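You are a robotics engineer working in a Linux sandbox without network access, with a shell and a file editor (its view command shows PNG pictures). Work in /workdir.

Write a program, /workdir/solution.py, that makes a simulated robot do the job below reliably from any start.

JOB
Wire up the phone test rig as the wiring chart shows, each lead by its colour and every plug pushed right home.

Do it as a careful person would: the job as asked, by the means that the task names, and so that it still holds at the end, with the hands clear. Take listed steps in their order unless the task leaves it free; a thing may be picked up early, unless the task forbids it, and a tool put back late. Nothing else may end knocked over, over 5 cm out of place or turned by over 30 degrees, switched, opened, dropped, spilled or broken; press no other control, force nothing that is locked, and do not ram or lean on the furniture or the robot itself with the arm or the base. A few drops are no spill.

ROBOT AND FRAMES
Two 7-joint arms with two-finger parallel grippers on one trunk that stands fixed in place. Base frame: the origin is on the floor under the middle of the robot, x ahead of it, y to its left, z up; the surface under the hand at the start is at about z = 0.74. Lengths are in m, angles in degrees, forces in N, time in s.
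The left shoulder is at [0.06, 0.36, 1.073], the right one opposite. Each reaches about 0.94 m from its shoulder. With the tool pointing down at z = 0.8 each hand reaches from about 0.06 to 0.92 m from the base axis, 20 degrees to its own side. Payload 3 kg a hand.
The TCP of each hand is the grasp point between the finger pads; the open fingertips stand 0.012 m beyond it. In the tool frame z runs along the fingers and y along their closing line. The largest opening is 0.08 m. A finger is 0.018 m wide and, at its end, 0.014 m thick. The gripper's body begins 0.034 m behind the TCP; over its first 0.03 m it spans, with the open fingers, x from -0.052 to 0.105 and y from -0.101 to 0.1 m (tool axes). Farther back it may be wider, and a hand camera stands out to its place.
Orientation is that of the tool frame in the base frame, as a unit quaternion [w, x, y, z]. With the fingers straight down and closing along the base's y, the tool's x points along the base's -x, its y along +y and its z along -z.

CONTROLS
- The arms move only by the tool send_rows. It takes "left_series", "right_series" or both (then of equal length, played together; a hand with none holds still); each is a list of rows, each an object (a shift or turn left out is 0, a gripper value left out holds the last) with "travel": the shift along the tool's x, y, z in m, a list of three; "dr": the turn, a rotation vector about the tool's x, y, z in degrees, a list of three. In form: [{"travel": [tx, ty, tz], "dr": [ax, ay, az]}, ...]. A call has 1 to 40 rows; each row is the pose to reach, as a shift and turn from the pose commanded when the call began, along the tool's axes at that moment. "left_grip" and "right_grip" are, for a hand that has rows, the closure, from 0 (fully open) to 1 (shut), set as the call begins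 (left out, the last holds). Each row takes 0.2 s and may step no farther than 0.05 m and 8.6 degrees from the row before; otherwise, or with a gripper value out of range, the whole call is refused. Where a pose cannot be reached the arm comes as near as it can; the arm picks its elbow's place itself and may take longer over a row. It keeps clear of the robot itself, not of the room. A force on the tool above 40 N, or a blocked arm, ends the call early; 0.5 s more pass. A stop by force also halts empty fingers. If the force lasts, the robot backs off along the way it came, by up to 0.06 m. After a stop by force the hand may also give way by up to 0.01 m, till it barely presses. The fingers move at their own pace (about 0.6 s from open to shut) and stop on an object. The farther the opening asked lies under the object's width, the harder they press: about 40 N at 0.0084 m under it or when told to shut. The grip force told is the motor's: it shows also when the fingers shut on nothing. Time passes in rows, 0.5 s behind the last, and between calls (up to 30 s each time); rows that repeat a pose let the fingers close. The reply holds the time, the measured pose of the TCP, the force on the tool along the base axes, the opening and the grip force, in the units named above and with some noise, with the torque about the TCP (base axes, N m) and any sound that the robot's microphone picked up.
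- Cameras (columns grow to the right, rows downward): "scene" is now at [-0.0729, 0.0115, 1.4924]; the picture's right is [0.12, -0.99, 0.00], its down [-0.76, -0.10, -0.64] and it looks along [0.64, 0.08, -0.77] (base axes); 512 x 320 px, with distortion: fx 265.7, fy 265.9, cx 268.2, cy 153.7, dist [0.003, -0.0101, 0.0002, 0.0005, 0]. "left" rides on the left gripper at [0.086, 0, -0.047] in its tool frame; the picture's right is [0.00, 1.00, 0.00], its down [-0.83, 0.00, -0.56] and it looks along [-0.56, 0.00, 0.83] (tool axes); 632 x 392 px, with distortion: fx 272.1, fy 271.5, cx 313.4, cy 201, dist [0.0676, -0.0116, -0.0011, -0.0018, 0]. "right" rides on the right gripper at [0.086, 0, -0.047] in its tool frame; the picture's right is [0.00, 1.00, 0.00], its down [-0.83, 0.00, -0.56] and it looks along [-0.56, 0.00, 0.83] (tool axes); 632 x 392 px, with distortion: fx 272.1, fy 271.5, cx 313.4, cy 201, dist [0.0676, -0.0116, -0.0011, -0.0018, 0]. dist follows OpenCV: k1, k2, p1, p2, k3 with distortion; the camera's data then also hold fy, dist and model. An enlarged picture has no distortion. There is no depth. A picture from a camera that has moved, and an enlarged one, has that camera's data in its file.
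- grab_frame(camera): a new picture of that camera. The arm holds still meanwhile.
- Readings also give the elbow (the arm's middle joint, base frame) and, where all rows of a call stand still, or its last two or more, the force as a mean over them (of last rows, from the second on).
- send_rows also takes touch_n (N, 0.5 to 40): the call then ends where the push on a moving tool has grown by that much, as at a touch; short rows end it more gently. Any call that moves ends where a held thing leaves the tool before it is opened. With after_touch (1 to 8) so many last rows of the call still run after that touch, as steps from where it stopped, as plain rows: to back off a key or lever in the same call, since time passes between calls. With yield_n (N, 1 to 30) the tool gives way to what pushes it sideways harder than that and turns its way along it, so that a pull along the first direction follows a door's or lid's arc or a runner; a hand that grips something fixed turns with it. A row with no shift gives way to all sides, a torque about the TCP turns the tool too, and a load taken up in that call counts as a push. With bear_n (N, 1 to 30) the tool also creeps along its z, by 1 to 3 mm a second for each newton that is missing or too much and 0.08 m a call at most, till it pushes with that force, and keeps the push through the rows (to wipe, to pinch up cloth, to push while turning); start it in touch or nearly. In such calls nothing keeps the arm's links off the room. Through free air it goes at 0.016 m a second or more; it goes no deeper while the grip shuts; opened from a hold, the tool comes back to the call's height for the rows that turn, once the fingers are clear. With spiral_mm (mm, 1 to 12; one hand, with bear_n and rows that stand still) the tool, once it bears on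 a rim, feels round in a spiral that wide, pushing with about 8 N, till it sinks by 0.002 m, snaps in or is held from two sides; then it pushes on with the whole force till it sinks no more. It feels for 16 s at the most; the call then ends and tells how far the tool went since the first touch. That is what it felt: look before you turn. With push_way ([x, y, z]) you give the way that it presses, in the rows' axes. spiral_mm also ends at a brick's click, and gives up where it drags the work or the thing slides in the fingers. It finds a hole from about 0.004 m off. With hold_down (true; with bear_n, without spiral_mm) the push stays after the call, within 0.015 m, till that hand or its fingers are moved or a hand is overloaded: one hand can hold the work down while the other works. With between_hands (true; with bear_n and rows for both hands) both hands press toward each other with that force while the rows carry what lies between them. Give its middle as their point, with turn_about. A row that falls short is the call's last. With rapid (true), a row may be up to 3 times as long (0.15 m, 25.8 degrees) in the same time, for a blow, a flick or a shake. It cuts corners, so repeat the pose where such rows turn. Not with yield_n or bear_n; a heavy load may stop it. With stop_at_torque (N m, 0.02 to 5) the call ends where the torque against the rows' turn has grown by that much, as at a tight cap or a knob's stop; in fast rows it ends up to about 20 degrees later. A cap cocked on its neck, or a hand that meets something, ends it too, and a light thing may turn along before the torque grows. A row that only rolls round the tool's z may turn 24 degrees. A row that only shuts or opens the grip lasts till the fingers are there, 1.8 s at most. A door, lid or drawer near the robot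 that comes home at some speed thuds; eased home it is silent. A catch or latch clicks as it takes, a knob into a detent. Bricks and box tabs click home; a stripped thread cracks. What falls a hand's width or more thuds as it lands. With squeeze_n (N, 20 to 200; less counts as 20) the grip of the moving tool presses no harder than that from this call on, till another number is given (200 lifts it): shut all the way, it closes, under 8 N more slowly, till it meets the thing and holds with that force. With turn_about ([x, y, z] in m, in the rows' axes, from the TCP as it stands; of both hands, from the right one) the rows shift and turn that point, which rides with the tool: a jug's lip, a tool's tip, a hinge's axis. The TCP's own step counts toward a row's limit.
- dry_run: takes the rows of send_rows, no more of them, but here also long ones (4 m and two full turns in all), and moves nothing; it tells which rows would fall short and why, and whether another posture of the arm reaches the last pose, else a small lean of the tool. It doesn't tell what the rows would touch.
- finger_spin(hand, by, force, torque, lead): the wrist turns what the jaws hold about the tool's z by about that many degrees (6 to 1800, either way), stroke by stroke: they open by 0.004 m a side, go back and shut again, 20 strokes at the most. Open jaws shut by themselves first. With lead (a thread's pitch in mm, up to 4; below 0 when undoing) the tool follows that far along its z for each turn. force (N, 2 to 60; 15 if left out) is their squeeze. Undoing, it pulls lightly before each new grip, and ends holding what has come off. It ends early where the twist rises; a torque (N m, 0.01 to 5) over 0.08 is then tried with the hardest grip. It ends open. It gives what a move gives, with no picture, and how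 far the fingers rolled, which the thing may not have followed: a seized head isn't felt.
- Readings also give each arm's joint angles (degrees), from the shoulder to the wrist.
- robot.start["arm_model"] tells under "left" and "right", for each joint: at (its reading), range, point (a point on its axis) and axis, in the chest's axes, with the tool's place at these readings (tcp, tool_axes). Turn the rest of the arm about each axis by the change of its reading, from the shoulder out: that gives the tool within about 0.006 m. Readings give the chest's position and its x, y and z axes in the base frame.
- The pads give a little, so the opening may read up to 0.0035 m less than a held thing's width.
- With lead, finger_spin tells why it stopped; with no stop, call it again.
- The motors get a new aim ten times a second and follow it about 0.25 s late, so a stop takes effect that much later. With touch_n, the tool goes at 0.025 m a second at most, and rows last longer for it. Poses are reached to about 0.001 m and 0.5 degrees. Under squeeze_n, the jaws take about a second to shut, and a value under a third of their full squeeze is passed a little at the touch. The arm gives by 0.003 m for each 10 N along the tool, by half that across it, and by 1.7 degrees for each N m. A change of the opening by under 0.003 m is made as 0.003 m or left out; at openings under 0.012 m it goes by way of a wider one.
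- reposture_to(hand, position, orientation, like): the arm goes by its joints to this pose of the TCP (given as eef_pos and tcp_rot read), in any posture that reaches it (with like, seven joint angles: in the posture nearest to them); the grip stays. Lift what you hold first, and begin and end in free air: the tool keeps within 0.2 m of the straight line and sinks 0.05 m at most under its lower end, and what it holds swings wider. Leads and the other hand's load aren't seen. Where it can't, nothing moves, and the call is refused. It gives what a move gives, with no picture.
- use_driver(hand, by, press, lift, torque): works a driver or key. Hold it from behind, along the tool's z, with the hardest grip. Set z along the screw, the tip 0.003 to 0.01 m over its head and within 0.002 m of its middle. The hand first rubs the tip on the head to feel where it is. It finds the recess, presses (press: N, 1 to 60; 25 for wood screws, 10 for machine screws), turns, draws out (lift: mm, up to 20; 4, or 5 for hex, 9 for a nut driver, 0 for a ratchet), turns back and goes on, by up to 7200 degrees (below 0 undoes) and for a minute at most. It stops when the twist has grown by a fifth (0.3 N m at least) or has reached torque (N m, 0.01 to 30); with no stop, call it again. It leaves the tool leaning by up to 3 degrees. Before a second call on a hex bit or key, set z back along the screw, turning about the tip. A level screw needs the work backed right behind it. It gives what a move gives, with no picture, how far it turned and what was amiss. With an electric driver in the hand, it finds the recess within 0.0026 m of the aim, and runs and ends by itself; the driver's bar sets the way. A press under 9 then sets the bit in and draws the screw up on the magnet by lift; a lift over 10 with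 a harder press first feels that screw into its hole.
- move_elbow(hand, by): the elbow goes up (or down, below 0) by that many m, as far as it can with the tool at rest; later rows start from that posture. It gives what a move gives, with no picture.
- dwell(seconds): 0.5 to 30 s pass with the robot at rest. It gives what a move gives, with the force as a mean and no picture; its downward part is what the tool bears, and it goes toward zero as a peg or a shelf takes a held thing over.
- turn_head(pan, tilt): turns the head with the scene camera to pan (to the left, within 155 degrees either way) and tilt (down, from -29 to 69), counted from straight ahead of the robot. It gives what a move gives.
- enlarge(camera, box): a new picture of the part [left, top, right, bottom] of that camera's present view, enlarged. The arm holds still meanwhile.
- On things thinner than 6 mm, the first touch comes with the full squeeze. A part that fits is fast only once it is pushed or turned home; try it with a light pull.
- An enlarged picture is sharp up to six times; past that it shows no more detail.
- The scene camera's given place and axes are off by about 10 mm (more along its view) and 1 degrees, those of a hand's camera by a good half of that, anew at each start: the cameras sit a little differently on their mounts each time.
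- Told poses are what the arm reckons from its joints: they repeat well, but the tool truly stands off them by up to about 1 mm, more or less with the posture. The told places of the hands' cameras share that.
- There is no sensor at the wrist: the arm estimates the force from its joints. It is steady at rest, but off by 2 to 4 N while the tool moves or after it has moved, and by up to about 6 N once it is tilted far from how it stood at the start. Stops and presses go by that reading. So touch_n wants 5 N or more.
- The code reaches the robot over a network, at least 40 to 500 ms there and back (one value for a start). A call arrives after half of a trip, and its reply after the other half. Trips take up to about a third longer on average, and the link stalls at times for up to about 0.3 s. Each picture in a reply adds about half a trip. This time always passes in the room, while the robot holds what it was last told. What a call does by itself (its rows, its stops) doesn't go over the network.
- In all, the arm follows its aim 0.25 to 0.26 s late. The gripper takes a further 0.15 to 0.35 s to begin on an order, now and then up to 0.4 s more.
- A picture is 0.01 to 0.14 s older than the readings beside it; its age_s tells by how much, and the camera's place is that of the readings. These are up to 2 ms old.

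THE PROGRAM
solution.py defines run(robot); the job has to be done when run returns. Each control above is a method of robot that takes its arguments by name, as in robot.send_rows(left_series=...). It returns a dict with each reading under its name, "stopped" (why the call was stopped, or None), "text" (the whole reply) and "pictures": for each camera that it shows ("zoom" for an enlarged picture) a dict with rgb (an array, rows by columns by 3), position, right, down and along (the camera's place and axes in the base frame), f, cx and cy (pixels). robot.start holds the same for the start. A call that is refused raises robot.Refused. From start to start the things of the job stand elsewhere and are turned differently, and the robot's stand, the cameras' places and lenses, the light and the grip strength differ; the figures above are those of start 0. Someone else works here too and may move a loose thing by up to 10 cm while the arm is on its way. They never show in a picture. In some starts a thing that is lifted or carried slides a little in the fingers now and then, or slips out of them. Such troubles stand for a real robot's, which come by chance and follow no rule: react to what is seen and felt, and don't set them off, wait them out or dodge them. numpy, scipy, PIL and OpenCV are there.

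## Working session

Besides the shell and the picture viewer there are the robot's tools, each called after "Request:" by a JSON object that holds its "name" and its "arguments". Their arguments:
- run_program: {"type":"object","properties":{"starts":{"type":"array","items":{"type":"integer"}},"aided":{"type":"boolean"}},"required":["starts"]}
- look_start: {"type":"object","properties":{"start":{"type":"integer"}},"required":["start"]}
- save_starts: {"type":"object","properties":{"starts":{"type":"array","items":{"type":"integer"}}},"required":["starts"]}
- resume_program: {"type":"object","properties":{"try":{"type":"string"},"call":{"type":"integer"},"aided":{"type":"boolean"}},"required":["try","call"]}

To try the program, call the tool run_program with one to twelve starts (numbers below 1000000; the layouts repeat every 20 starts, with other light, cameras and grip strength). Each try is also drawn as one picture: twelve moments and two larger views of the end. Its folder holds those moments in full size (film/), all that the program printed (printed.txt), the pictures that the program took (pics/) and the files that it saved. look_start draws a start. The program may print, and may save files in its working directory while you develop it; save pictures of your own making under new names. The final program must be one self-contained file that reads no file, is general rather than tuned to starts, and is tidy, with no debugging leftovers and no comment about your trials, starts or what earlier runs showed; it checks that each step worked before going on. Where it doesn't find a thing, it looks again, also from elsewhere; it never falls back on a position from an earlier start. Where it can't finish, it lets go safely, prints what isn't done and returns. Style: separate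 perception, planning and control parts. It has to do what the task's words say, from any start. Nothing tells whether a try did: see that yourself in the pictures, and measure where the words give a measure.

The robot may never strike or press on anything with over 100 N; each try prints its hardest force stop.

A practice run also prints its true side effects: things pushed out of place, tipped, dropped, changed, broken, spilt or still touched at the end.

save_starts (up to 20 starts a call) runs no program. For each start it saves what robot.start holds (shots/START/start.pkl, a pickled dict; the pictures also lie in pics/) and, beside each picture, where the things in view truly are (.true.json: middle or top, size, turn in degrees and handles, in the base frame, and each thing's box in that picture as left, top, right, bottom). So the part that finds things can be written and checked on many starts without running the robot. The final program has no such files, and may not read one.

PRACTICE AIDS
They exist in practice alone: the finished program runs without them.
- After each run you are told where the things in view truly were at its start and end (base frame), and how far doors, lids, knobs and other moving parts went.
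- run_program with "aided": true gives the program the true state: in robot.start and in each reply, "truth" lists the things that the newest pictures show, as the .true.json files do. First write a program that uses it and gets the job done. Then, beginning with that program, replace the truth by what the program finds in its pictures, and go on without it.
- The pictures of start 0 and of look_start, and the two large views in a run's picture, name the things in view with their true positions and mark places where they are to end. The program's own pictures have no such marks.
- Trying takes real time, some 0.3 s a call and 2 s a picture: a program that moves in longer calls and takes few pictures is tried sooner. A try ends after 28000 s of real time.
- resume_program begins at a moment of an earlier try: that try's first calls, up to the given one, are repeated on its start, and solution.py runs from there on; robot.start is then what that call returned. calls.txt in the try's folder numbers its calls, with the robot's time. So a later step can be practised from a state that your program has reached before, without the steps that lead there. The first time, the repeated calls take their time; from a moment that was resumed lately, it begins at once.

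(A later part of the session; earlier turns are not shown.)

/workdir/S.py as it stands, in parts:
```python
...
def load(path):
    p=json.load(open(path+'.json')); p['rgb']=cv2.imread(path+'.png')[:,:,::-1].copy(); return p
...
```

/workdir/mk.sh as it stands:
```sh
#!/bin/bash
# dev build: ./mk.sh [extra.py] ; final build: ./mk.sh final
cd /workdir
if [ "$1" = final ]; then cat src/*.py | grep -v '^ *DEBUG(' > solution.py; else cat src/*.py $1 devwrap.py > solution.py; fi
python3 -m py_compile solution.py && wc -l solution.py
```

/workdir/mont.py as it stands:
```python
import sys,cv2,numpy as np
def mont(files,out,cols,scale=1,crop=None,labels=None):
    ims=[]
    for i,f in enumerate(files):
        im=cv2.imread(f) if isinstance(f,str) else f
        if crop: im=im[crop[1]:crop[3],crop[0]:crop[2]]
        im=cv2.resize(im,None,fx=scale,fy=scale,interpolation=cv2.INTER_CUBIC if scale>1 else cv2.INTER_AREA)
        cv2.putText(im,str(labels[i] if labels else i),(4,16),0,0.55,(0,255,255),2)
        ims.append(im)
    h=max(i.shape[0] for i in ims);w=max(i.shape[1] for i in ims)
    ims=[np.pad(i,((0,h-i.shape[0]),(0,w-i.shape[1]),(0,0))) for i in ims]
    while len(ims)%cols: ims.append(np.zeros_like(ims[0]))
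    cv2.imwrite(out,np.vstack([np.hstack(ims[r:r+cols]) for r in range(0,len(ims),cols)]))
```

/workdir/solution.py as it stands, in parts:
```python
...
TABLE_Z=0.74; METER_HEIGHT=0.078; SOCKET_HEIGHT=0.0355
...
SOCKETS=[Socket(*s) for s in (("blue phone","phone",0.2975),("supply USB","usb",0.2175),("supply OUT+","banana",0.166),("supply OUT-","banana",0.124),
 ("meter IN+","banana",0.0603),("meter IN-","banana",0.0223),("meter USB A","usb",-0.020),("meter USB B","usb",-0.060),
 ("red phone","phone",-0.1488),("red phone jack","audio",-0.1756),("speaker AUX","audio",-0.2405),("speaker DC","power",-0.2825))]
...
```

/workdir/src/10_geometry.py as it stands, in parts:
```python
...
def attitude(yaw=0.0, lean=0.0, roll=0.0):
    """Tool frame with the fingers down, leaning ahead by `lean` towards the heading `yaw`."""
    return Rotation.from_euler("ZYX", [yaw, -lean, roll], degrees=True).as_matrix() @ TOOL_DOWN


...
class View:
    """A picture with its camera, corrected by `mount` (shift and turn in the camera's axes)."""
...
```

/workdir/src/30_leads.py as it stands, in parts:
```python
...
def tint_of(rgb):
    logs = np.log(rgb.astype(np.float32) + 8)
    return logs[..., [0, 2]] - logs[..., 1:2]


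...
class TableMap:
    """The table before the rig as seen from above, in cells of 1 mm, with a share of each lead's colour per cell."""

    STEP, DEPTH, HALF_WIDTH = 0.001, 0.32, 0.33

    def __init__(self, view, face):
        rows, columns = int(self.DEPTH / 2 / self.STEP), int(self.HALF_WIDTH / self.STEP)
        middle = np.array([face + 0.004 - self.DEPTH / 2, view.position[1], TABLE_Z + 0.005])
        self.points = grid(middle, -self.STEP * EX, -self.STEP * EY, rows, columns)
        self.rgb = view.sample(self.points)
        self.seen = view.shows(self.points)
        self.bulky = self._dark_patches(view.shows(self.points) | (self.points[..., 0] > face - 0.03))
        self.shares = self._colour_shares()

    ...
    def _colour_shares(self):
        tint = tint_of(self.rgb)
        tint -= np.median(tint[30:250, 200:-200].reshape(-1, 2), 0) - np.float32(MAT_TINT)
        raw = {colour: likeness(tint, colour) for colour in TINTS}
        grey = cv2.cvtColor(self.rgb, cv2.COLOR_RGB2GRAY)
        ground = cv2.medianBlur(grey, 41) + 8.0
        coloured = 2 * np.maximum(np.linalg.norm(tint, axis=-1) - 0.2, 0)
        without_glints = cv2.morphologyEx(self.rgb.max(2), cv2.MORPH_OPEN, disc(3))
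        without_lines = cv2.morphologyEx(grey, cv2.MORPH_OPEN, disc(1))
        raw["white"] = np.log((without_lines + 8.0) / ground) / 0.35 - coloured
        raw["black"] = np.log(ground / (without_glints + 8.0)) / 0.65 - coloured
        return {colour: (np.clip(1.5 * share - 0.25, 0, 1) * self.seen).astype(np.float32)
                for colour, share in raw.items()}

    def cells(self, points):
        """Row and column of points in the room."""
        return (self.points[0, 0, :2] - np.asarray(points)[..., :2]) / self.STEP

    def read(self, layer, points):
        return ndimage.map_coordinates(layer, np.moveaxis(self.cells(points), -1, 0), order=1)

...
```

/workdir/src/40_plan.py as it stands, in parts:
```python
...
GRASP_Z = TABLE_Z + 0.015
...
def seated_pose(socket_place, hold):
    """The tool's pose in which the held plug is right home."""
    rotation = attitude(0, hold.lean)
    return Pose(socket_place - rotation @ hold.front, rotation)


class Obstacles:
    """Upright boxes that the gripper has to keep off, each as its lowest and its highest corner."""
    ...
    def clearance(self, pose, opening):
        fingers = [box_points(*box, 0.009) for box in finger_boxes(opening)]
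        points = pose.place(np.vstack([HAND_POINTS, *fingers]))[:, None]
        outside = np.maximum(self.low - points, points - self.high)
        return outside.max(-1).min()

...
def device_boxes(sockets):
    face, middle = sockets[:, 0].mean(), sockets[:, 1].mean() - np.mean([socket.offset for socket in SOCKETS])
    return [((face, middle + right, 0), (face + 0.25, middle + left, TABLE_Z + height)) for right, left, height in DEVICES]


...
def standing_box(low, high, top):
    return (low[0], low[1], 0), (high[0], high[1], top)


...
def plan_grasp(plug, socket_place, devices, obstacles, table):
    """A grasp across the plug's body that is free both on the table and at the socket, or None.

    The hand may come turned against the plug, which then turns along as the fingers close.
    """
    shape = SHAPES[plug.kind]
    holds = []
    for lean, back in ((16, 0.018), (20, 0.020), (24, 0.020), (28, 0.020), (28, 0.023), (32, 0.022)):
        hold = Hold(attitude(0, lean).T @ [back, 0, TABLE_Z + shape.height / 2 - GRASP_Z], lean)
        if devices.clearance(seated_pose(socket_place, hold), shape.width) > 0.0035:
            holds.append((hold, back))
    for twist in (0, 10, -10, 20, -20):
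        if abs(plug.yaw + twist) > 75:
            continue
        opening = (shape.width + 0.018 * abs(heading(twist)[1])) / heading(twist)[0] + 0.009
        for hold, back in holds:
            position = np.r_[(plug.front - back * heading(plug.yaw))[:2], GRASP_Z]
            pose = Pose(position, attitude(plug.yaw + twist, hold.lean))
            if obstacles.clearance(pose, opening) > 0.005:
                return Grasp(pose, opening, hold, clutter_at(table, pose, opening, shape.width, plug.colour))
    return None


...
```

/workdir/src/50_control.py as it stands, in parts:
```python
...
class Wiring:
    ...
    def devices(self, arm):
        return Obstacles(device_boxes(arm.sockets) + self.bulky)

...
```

View /workdir/tmp/a.png

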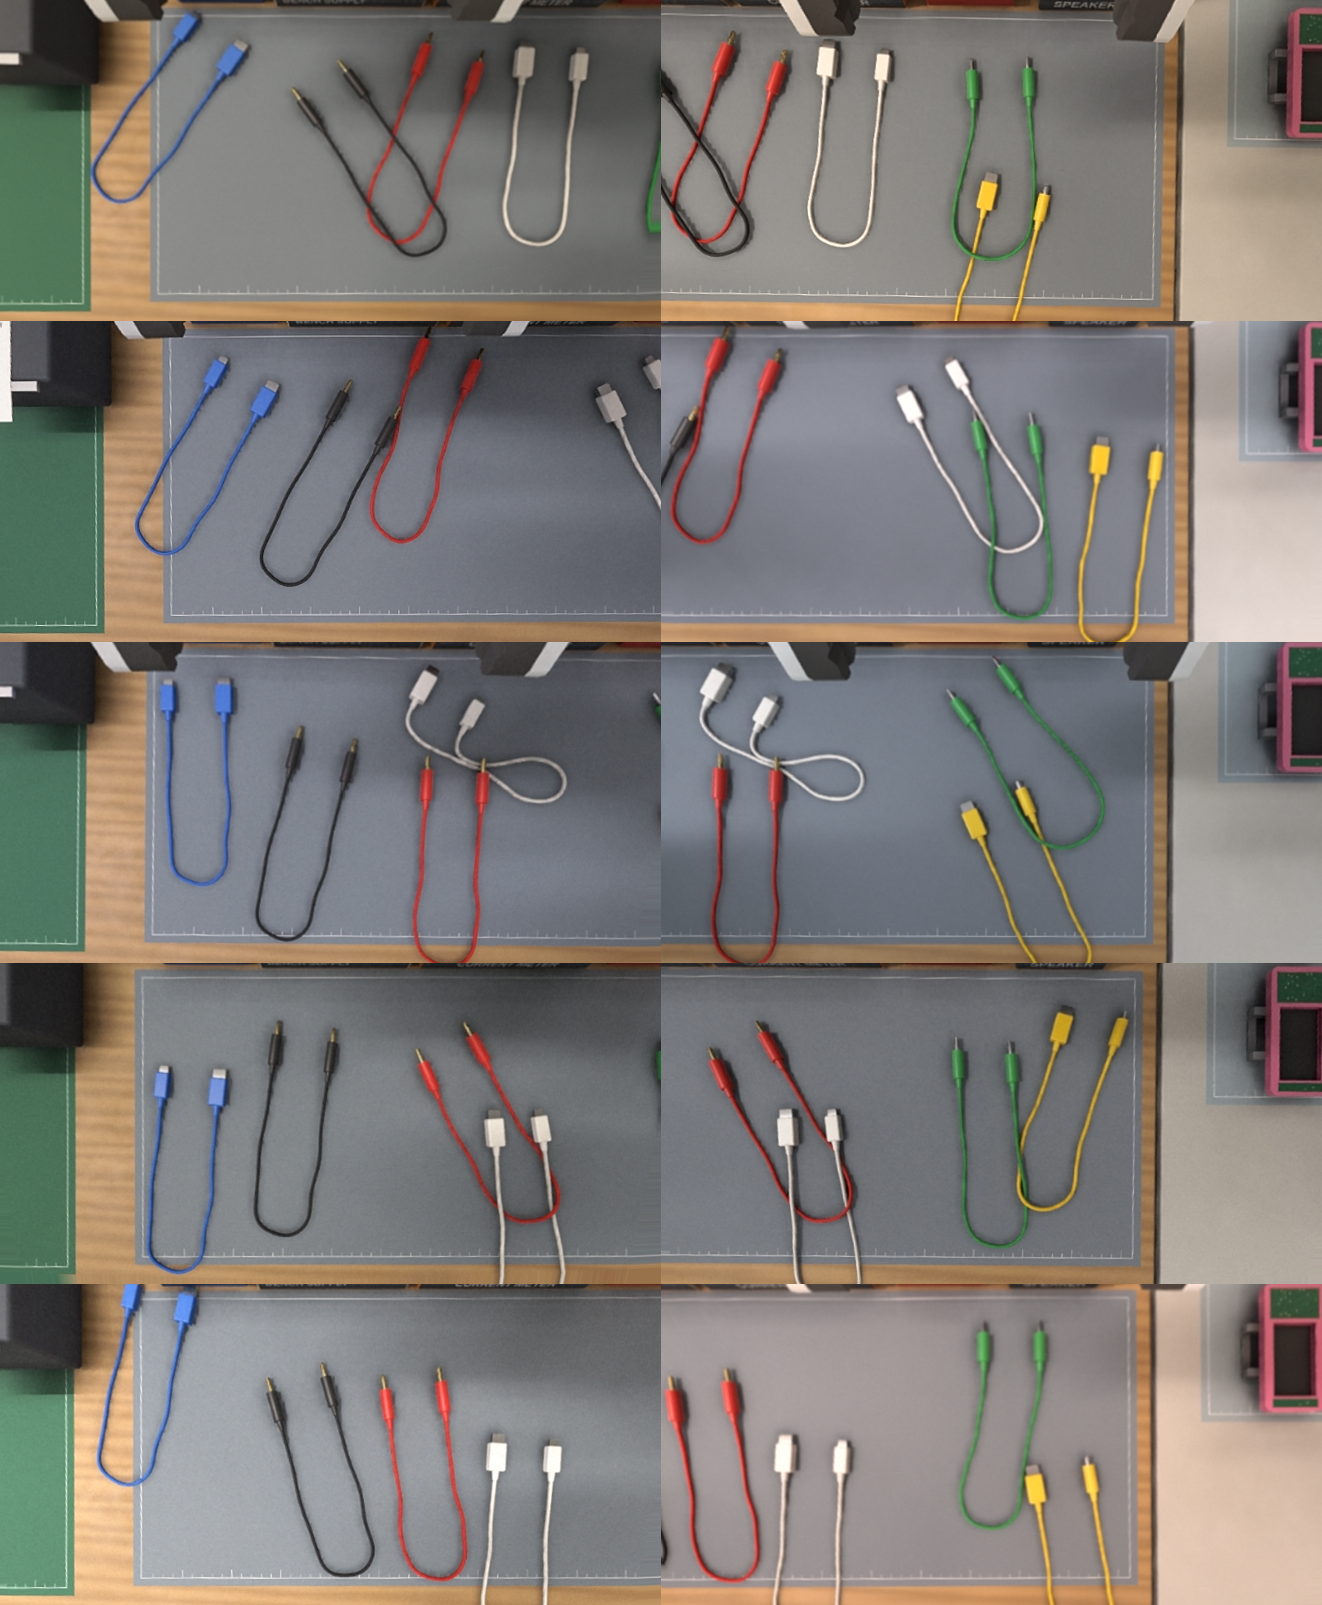

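```bash
cd /workdir && cat > t13.py <<'E'
from S import *
C=pickle.load(open('tmp/cal.pkl','rb'))
ims=[]
for s in (0,3,4,10,17):
    L=pickle.load(open(f'runs/004_start{s}/log.pkl','rb'))
    for l in L:
        if l['tag']=='top' and l['cam']=='left':
            v=View(l['pic'],C[s,l['cam']][0]); S=C[s,l['cam']][1]; fx=S[5,0]
            M=TableMap(v,fx); m=np.median(M.rgb.max(2)[30:250,200:-200])
            print(s,m,[ (r,M.rgb[r,60]) for r in (30,50,70,80,90,100,120)])
            print([ (t['name'],t['centre'],t['size']) for t in l['truth'] if 'plug' not in t['name'] and 'socket' not in t['name']][:12] if s==0 else '')
E
python3 t13.py; python3 - <<'E'
import json
for s in range(20):
    T=json.load(open(f'/workdir/shots/{s}/pics/000_scene.true.json'))
    T=T if isinstance(T,list) else T.get('things',T)
    d={t['name']:t for t in T}
    if s==0: print(list(d))
    p=[t for t in T if 'print' in t['name']]
    m=[t for t in T if 'meter' in t['name']]
    print(s,[(t.get('centre') or t.get('top'),t['size'],t.get('yaw')) for t in p+m[:1]])
E
```

```text
0 128.0 [(30, array([33, 31, 31], dtype=uint8)), (50, array([34, 32, 31], dtype=uint8)), (70, array([44, 42, 40], dtype=uint8)), (80, array([38, 37, 34], dtype=uint8)), (90, array([28, 40, 29], dtype=uint8)), (100, array([33, 49, 36], dtype=uint8)), (120, array([ 77, 113,  86], dtype=uint8))]
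['blue lead', 'blue phone plug', 'blue usb plug', 'red lead', 'red banana plug', 'black lead', 'black banana plug', 'white lead', 'white usb plug', 'white phone plug', 'yellow lead', 'yellow usb plug', 'yellow power plug', 'green lead']
0 []
1 []
2 []
3 []
4 []
5 []
6 []
7 []
8 []
9 []
10 []
11 []
12 []
13 []
14 []
15 []
16 []
17 []
18 []
19 []Traceback (most recent call last):
  File "/workdir/t13.py", line 11, in <module>
    print([ (t['name'],t['centre'],t['size']) for t in l['truth'] if 'plug' not in t['name'] and 'socket' not in t['name']][:12] if s==0 else '')
                                   ~^^^^^^^^
KeyError: 'size'
```

```bash
cd /workdir && python3 - <<'E'
import re
p='src/30_leads.py'; s=open(p).read()
a=s.index("        self.bulky = self._dark_patches"); b=s.index("        raw = {colour: likeness")
s=s[:a]+'''        tint = tint_of(self.rgb)
        tint -= np.median(tint[self.CENTRE].reshape(-1, 2), 0) - np.float32(MAT_TINT)
        self.bulky = self._dark_patches(tint)
        self.shares = self._colour_shares(tint)

    def _dark_patches(self, tint):
        """Boxes on the table round the large black things that stand on it."""
        bright = self.rgb.max(2)
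        plain = np.linalg.norm(cv2.blur(tint, (5, 5)), axis=-1) < 0.17
        dark = (bright < 0.52 * np.median(bright[self.CENTRE])) & plain & self.seen
        dark[:12] = dark[270:] = False
        labels, _ = ndimage.label(cv2.morphologyEx(dark.astype(np.uint8), cv2.MORPH_OPEN, np.ones((19, 19))))
        patches = [self.points[window][labels[window] == n] for n, window in enumerate(ndimage.find_objects(labels), 1)]
        return [(patch.min(0), patch.max(0)) for patch in patches if len(patch) > 1000]

    def _colour_shares(self, tint):
'''+s[b:]
s=s.replace("    STEP, DEPTH, HALF_WIDTH = 0.001, 0.32, 0.33\n","    STEP, DEPTH, HALF_WIDTH = 0.001, 0.32, 0.33\n    CENTRE = np.s_[30:250, 200:-200]\n")
open(p,'w').write(s)
E
sed -i 's/^L=pickle.load(open(f.runs\/007_start1\/log.pkl.,.rb.))/L=[]/' t11.py; python3 t11.py
```

```text
0 left [(array([-0.08 ,  0.124]), array([-0.008,  0.221]))]
    blue [0.84, 0.76] [None, ('shift', array([0.6928, 0.2863]), (array([0.6025, 0.3477]), array([0.5104, 0.2263])), 0.1), (24, np.float64(0.025), 0)]
    red [0.87, 0.85] [(24, np.float64(0.02), 0), (24, np.float64(0.02), 0)]
    black [0.8, 0.79, 0.54] [(24, np.float64(0.02), 0), (24, np.float64(0.02), 0)]
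   t 0.9218168258666992
0 right [(array([-0.113, -0.8  ]), array([-0.051, -0.783]))]
    white [0.89, 0.84, 0.67] [(16, np.float64(0.022), 0), (16, np.float64(0.025), 28), ('shift', array([ 0.6668, -0.0476]), (array([ 0.6202, -0.0437]), array([ 0.5941, -0.0776])), 0.0)]
    yellow [0.77, 0.69] [(16, np.float64(0.025), 4), (32, np.float64(0.02), 11)]
    green [0.77, 0.77] [(16, np.float64(0.02), 0), (16, np.float64(0.02), 0)]
   t 1.2078454494476318
3 left [(array([-0.08 ,  0.125]), array([-0.008,  0.194]))]
    blue [0.88, 0.79] [None, ('shift', array([0.5679, 0.2717]), (array([0.5168, 0.2974]), array([0.4616, 0.2717])), 0.1), (24, np.float64(0.025), 0)]
    red [0.86, 0.86] [(32, np.float64(0.023), 0), (24, np.float64(0.02), 0)]
    black [0.81, 0.81, 0.6] [(24, np.float64(0.02), 0), (24, np.float64(0.02), 80), ('shift', array([0.5112, 0.0995]), (array([0.415 , 0.1507]), array([0.3976, 0.1495])), 0.1)]
   t 0.9802255630493164
3 right []
    white [0.9, 0.82, 0.68] [(28, np.float64(0.025), 0), (16, np.float64(0.025), 0)]
    yellow [0.78, 0.76] [(32, np.float64(0.02), 0), (16, np.float64(0.025), 0)]
    green [0.75, 0.75] [(16, np.float64(0.02), 0), (16, np.float64(0.02), 67), ('shift', array([ 0.509 , -0.1832]), (array([ 0.4431, -0.1957]), array([ 0.3892, -0.1132])), 0.0)]
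   t 1.1377155780792236
4 left [(array([-0.077,  0.124]), array([-0.008,  0.217]))]
    blue [0.87, 0.76] [(28, np.float64(0.032), 6), (20, np.float64(0.025), 0)]
    red [0.85, 0.84, 0.31] [(24, np.float64(0.02), 0), (24, np.float64(0.02), 50), ('shift', array([0.5292, 0.0438]), (array([0.4803, 0.0484]), array([0.4588, 0.0638])), 0.0)]
    black [0.8, 0.76, 0.53] [(24, np.float64(0.02), 0), (24, np.float64(0.02), 0)]
   t 0.7218387126922607
4 right [(array([-0.032, -0.336]), array([-0.008, -0.294])), (array([-0.033, -0.659]), array([-0.008, -0.618])), (array([-0.105, -0.809]), array([-0.043, -0.783]))]
    white [0.88, 0.82, 0.67] [(16, np.float64(0.022), 16), ('shift', array([0.6038, 0.0522]), (array([0.5623, 0.0689]), array([0.5426, 0.0022])), 0.0), None, ('shift', array([0.6315, 0.1022]), (array([0.5841, 0.1191]), array([0.5368, 0.0022])), 0.0)]
    yellow [0.78, 0.76] [None, ('shift', array([ 0.4915, -0.1478]), (array([ 0.4485, -0.1663]), array([ 0.4308, -0.1178])), 0.0), None, ('shift', array([ 0.5127, -0.1984]), (array([ 0.4338, -0.2326]), array([ 0.4313, -0.2484])), 0.1)]
    green [0.76, 0.76] [(28, np.float64(0.027), 3), (24, np.float64(0.02), 0)]
   t 1.2806475162506104
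10 left [(array([-0.079,  0.126]), array([-0.008,  0.207]))]
    blue [0.7, 0.62] [(20, np.float64(0.025), 0), (20, np.float64(0.025), 0)]
    red [0.88, 0.84, 0.3] [(24, np.float64(0.02), 0), (24, np.float64(0.02), 0)]
    black [0.79, 0.71, 0.5] [(24, np.float64(0.02), 0), (24, np.float64(0.02), 0)]
   t 0.8015058040618896
10 right [(array([-0.109, -0.813]), array([-0.046, -0.784]))]
    white [0.83, 0.77, 0.66] [(16, np.float64(0.022), 78), ('shift', array([ 0.464 , -0.1708]), (array([ 0.4194, -0.1763]), array([ 0.4121, -0.2308])), 0.1), (16, np.float64(0.025), 35), ('shift', array([ 0.4637, -0.1242]), (array([ 0.3374, -0.1339]), array([ 0.301 , -0.0642])), 0.1)]
    yellow [0.81, 0.78] [(28, np.float64(0.02), 0), (16, np.float64(0.025), 0)]
    green [0.77, 0.75] [(16, np.float64(0.02), 0), (16, np.float64(0.02), 0)]
   t 0.9584543704986572
17 left [(array([-0.08 ,  0.125]), array([-0.008,  0.205]))]
    blue [0.83, 0.69] [None, ('shift', array([0.6594, 0.2802]), (array([0.5637, 0.3003]), array([0.5019, 0.1902])), 0.1), None, ('shift', array([0.6471, 0.2225]), (array([0.5955, 0.2346]), array([0.5459, 0.1925])), 0.1)]
    red [0.84, 0.83] [(24, np.float64(0.02), 0), (24, np.float64(0.02), 0)]
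    black [0.79, 0.74, 0.57] [(24, np.float64(0.02), 0), (24, np.float64(0.02), 0)]
   t 0.8802134990692139
17 right [(array([-0.103, -0.811]), array([-0.041, -0.783]))]
    white [0.83, 0.76, 0.69] [(16, np.float64(0.022), 0), (16, np.float64(0.025), 37), ('shift', array([ 0.5065, -0.0797]), (array([ 0.4597, -0.0797]), array([ 0.4595, -0.1197])), 0.0)]
    yellow [0.7, 0.62] [(16, np.float64(0.025), 36), ('shift', array([ 0.4677, -0.3285]), (array([ 0.4178, -0.3379]), array([ 0.4257, -0.2085])), 0.0), (32, np.float64(0.02), 0)]
    green [0.77, 0.77] [(16, np.float64(0.02), 0), (16, np.float64(0.02), 0)]
   t 0.9464950561523438
```

```bash
cd /workdir && python3 - <<'E'
p='src/40_plan.py'; s=open(p).read()
s=s.replace('''    holds = []
    for lean, back in''','''    holds, socket_place = [], np.array([devices.low[0, 0], socket_place[1], TABLE_Z + SOCKET_HEIGHT])
    for lean, back in''')
open(p,'w').write(s)
E
cat > t14.py <<'E'
from S import *
S=np.array([[0.65,s.offset,0.7755] for s in SOCKETS])
dev=Obstacles(device_boxes(S)+[standing_box(np.array([0.57,S[0,1]+0.125]),np.array([0.75,S[0,1]+0.22]),0.82)])
for k,s in enumerate(SOCKETS):
    sh=SHAPES[s.kind]
    print(s.name,[round(1000*dev.clearance(seated_pose(S[k],Hold(attitude(0,lean).T@[back,0,TABLE_Z+sh.height/2-GRASP_Z],lean)),sh.width),1) for lean, back in ((16, 0.018), (20, 0.020), (24, 0.020), (28, 0.020), (28, 0.023), (32, 0.022))])
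E
python3 t14.py; ./mk.sh
```

```text
blue phone [np.float64(6.3), np.float64(7.8), np.float64(7.3), np.float64(6.9), np.float64(9.9), np.float64(8.5)]
supply USB [np.float64(0.0), np.float64(2.9), np.float64(4.9), np.float64(6.9), np.float64(7.5), np.float64(8.5)]
supply OUT+ [np.float64(-0.1), np.float64(2.0), np.float64(4.9), np.float64(6.4), np.float64(7.5), np.float64(8.5)]
supply OUT- [np.float64(-0.1), np.float64(2.0), np.float64(4.9), np.float64(6.4), np.float64(7.5), np.float64(8.5)]
meter IN+ [np.float64(6.3), np.float64(7.8), np.float64(7.3), np.float64(6.9), np.float64(9.9), np.float64(8.5)]
meter IN- [np.float64(6.3), np.float64(7.8), np.float64(7.3), np.float64(6.9), np.float64(9.9), np.float64(8.5)]
meter USB A [np.float64(6.3), np.float64(7.8), np.float64(7.3), np.float64(6.9), np.float64(9.9), np.float64(8.5)]
meter USB B [np.float64(6.3), np.float64(7.8), np.float64(7.3), np.float64(6.9), np.float64(9.9), np.float64(8.5)]
red phone [np.float64(6.3), np.float64(7.8), np.float64(7.3), np.float64(6.9), np.float64(9.9), np.float64(8.5)]
red phone jack [np.float64(6.3), np.float64(7.8), np.float64(7.3), np.float64(6.9), np.float64(9.9), np.float64(8.5)]
speaker AUX [np.float64(-5.1), np.float64(-3.3), np.float64(0.2), np.float64(1.8), np.float64(3.1), np.float64(5.7)]
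speaker DC [np.float64(-5.1), np.float64(-3.3), np.float64(0.2), np.float64(1.8), np.float64(3.1), np.float64(5.7)]
1209 solution.py
```

```bash
cd /workdir && sed -i 's/shape.width) > 0.0035:/shape.width) > 0.003:/' src/40_plan.py && ./mk.sh
```

```text
1209 solution.py
```

Request:
{"name": "run_program", "arguments": {"starts": [1,2,5,6], "aided": true}}

```text
start 1: the program ran to its end; ended at 22 s after 13 calls; force stops 0; side effects: none; picture: runs/008_start1/film.png
truly, at the start (base frame, m): blue lead middle [0.532, 0.383, 0.742]; blue phone plug middle [0.637, 0.42, 0.744], turned -85.0 degrees; blue usb plug middle [0.641, 0.364, 0.744], turned -85.0 degrees; red lead middle [0.532, 0.165, 0.742]; red banana plug middle [0.643, 0.138, 0.745], turned -118.0 degrees; red banana plug middle [0.617, 0.088, 0.745], turned -118.0 degrees; black lead middle [0.505, 0.28, 0.742]; black banana plug middle [0.616, 0.252, 0.745], turned -119.0 degrees; black banana plug middle [0.59, 0.203, 0.745], turned -119.0 degrees; white lead middle [0.54, -0.012, 0.742]; white usb plug middle [0.64, 0.037, 0.744], turned -79.0 degrees; white phone plug middle [0.65, -0.018, 0.744], turned -79.0 degrees; yellow lead middle [0.489, -0.142, 0.743]; yellow usb plug middle [0.594, -0.173, 0.745], turned -120.0 degrees; yellow power plug middle [0.571, -0.222, 0.745], turned -121.0 degrees; green lead middle [0.545, -0.115, 0.743]
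truly, at the end (base frame, m): blue lead middle [0.532, 0.383, 0.742]; blue phone plug middle [0.637, 0.42, 0.744], turned -85.0 degrees; blue usb plug middle [0.641, 0.364, 0.744], turned -85.0 degrees; red lead middle [0.532, 0.165, 0.742]; red banana plug middle [0.643, 0.138, 0.745], turned -118.0 degrees; red banana plug middle [0.617, 0.088, 0.745], turned -118.0 degrees; black lead middle [0.505, 0.28, 0.742]; black banana plug middle [0.616, 0.252, 0.745], turned -119.0 degrees; black banana plug middle [0.59, 0.203, 0.745], turned -119.0 degrees; white lead middle [0.54, -0.012, 0.742]; white usb plug middle [0.64, 0.037, 0.744], turned -79.0 degrees; white phone plug middle [0.65, -0.018, 0.744], turned -79.0 degrees; yellow lead middle [0.489, -0.142, 0.743]; yellow usb plug middle [0.594, -0.173, 0.745], turned -120.0 degrees; yellow power plug middle [0.571, -0.222, 0.745], turned -121.0 degrees; green lead middle [0.545, -0.115, 0.743]
Stopped: the left hand fell short (out of reach).
Not plugged in: blue phone, supply USB, supply OUT+, supply OUT-, meter IN+, meter IN-, meter USB A, meter USB B, red phone, red phone jack, speaker AUX, speaker DC.

start 2: the program crashed; ended at 497 s after 387 calls; force stops 2, the hardest at 91 N; side effects: green lead is still touched; picture: runs/008_start2/film.png
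truly, at the start (base frame, m): blue lead middle [0.362, 0.335, 0.742]; blue phone plug middle [0.468, 0.371, 0.744], turned -86.0 degrees; blue usb plug middle [0.472, 0.315, 0.744], turned -86.0 degrees; red lead middle [0.377, 0.201, 0.744]; red banana plug middle [0.487, 0.174, 0.745], turned -117.0 degrees; red banana plug middle [0.462, 0.125, 0.745], turned -118.0 degrees; black lead middle [0.463, 0.247, 0.743]; black banana plug middle [0.573, 0.284, 0.745], turned -86.0 degrees; black banana plug middle [0.576, 0.229, 0.745], turned -87.0 degrees; white lead middle [0.429, 0.098, 0.742]; white usb plug middle [0.539, 0.078, 0.744], turned -115.0 degrees; white phone plug middle [0.514, 0.027, 0.744], turned -115.0 degrees; yellow lead middle [0.461, -0.288, 0.742]; yellow usb plug middle [0.545, -0.214, 0.744], turned -63.0 degrees; yellow power plug middle [0.571, -0.263, 0.745], turned -63.0 degrees; green lead middle [0.414, -0.092, 0.742]
truly, at the end (base frame, m): blue lead middle [0.485, 0.324, 0.759]; blue phone plug middle [0.591, 0.361, 0.776], turned -90.0 degrees; blue usb plug middle [0.591, 0.28, 0.776], turned -90.0 degrees; red lead middle [0.463, 0.249, 0.766]; red banana plug middle [0.448, 0.156, 0.748], turned -118.0 degrees; red banana plug middle [0.592, 0.228, 0.776], turned -90.0 degrees; black lead middle [0.515, 0.138, 0.76]; black banana plug middle [0.592, 0.186, 0.776], turned -90.0 degrees; black banana plug middle [0.593, 0.084, 0.776], turned -90.0 degrees; white lead middle [0.488, -0.021, 0.758]; white usb plug middle [0.591, 0.042, 0.776], turned -90.0 degrees; white phone plug middle [0.591, -0.087, 0.776], turned -90.0 degrees; yellow lead middle [0.5, -0.108, 0.76]; yellow usb plug middle [0.59, 0.002, 0.777], turned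 -89.0 degrees; yellow power plug middle [0.591, -0.22, 0.776], turned -93.0 degrees; green lead middle [0.526, -0.129, 0.862]
Trying again: the red plug didn't go into the meter IN+ socket.
Trying again: the red plug didn't go into the meter IN+ socket.
Trying again: the red plug didn't go into the meter IN+ socket.
Trying again: the red plug didn't go into the meter IN+ socket.
Trying again: the red plug didn't go into the meter IN+ socket.
Trying again: the red plug didn't go into the meter IN+ socket.
Trying again: the green plug didn't go into the speaker AUX socket.
Trying again: the right hand fell short (stopped in row 5 (right hand): the force on the tool passed its limit at 68 N (the readings are from after the stop); the commanded pose is now the measured one).
)
    ~~~~~~~~~~~^^^^^^^^^^^^^^^^^^^^^^^^^^^^^^^^^^^^^^^^^^^^^^^^^^^
  File "solution.py", line 954, in travel
    arm.move(*self.obstacles(arm).route(arm.aim, goal, max(arm.opening, opening or 0)), opening=opening, rest=rest)
              ~~~~~~~~~~~~~~~~~~~~~~~~~^^^^^^^^^^^^^^^^^^^^^^^^^^^^^^^^^^^^^^^^^^^^^^^
  File "solution.py", line 728, in route
    raised = [end for end, pose in zip(ends, (start, goal)) if end.position[2] > pose.position[2] + 1e-6]
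                                       ^^^^
UnboundLocalError: cannot access local variable 'ends' where it is not associated with a value

Traceback (most recent call last):
  File "solution.py", line 1209, in run
    DEBUG('finished',cpu=_time.process_time()); _pk.dump(_LOG,open('log.pkl','wb'))
                                                ~~~~~~~~^^^^^^^^^^^^^^^^^^^^^^^^^^^
_pickle.PicklingError: Can't pickle <class '<run_path>.Arm'>: import of module '<run_path>' failed

start 5: the program ran to its end; ended at 26 s after 15 calls; force stops 0; side effects: none; picture: runs/008_start5/film.png
truly, at the start (base frame, m): blue lead middle [0.353, 0.27, 0.743]; blue phone plug middle [0.441, 0.331, 0.744], turned -70.0 degrees; blue usb plug middle [0.47, 0.271, 0.744], turned -80.0 degrees; red lead middle [0.393, 0.093, 0.742]; red banana plug middle [0.489, 0.156, 0.745], turned -71.0 degrees; red banana plug middle [0.507, 0.102, 0.745], turned -71.0 degrees; black lead middle [0.442, 0.26, 0.742]; black banana plug middle [0.557, 0.275, 0.745], turned -95.0 degrees; black banana plug middle [0.55, 0.219, 0.745], turned -95.0 degrees; white lead middle [0.35, -0.001, 0.743]; white usb plug middle [0.456, 0.031, 0.744], turned -86.0 degrees; white phone plug middle [0.457, -0.01, 0.745], turned -82.0 degrees; yellow lead middle [0.391, -0.218, 0.742]; yellow usb plug middle [0.501, -0.197, 0.744], turned -94.0 degrees; yellow power plug middle [0.498, -0.252, 0.745], turned -94.0 degrees; green lead middle [0.426, -0.06, 0.742]
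truly, at the end (base frame, m): blue lead middle [0.353, 0.27, 0.743]; blue phone plug middle [0.441, 0.331, 0.744], turned -70.0 degrees; blue usb plug middle [0.47, 0.271, 0.744], turned -80.0 degrees; red lead middle [0.393, 0.093, 0.742]; red banana plug middle [0.489, 0.156, 0.745], turned -71.0 degrees; red banana plug middle [0.507, 0.102, 0.745], turned -71.0 degrees; black lead middle [0.442, 0.26, 0.742]; black banana plug middle [0.557, 0.275, 0.745], turned -95.0 degrees; black banana plug middle [0.55, 0.219, 0.745], turned -95.0 degrees; white lead middle [0.35, -0.001, 0.743]; white usb plug middle [0.456, 0.031, 0.744], turned -86.0 degrees; white phone plug middle [0.457, -0.01, 0.745], turned -82.0 degrees; yellow lead middle [0.391, -0.218, 0.742]; yellow usb plug middle [0.501, -0.197, 0.744], turned -94.0 degrees; yellow power plug middle [0.498, -0.252, 0.745], turned -94.0 degrees; green lead middle [0.426, -0.06, 0.742]
Stopped: the left hand fell short (out of reach).
Not plugged in: blue phone, supply USB, supply OUT+, supply OUT-, meter IN+, meter IN-, meter USB A, meter USB B, red phone, red phone jack, speaker AUX, speaker DC.

start 6: the program ran to its end; ended at 18 s after 13 calls; force stops 0; side effects: none; picture: runs/008_start6/film.png
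truly, at the start (base frame, m): blue lead middle [0.508, 0.323, 0.742]; blue phone plug middle [0.605, 0.378, 0.744], turned -75.0 degrees; blue usb plug middle [0.62, 0.324, 0.744], turned -75.0 degrees; red lead middle [0.476, 0.004, 0.743]; red banana plug middle [0.551, 0.089, 0.745], turned -58.0 degrees; red banana plug middle [0.587, 0.041, 0.745], turned -61.0 degrees; black lead middle [0.42, 0.172, 0.742]; black banana plug middle [0.53, 0.204, 0.745], turned -88.0 degrees; black banana plug middle [0.532, 0.148, 0.745], turned -88.0 degrees; white lead middle [0.484, -0.026, 0.744]; white usb plug middle [0.597, -0.017, 0.745], turned -98.0 degrees; white phone plug middle [0.584, -0.071, 0.744], turned -100.0 degrees; yellow lead middle [0.34, -0.285, 0.741]; yellow usb plug middle [0.434, -0.225, 0.744], turned -72.0 degrees; yellow power plug middle [0.452, -0.277, 0.745], turned -72.0 degrees; green lead middle [0.38, -0.152, 0.742]
truly, at the end (base frame, m): blue lead middle [0.508, 0.323, 0.742]; blue phone plug middle [0.605, 0.378, 0.744], turned -75.0 degrees; blue usb plug middle [0.62, 0.324, 0.744], turned -75.0 degrees; red lead middle [0.476, 0.004, 0.743]; red banana plug middle [0.551, 0.089, 0.745], turned -58.0 degrees; red banana plug middle [0.587, 0.041, 0.745], turned -61.0 degrees; black lead middle [0.42, 0.172, 0.742]; black banana plug middle [0.53, 0.204, 0.745], turned -88.0 degrees; black banana plug middle [0.532, 0.148, 0.745], turned -88.0 degrees; white lead middle [0.484, -0.026, 0.744]; white usb plug middle [0.597, -0.017, 0.745], turned -98.0 degrees; white phone plug middle [0.584, -0.071, 0.744], turned -100.0 degrees; yellow lead middle [0.34, -0.285, 0.741]; yellow usb plug middle [0.434, -0.225, 0.744], turned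 -72.0 degrees; yellow power plug middle [0.452, -0.277, 0.745], turned -72.0 degrees; green lead middle [0.38, -0.152, 0.742]
Stopped: the left hand fell short (out of reach).
Not plugged in: blue phone, supply USB, supply OUT+, supply OUT-, meter IN+, meter IN-, meter USB A, meter USB B, red phone, red phone jack, speaker AUX, speaker DC.
```

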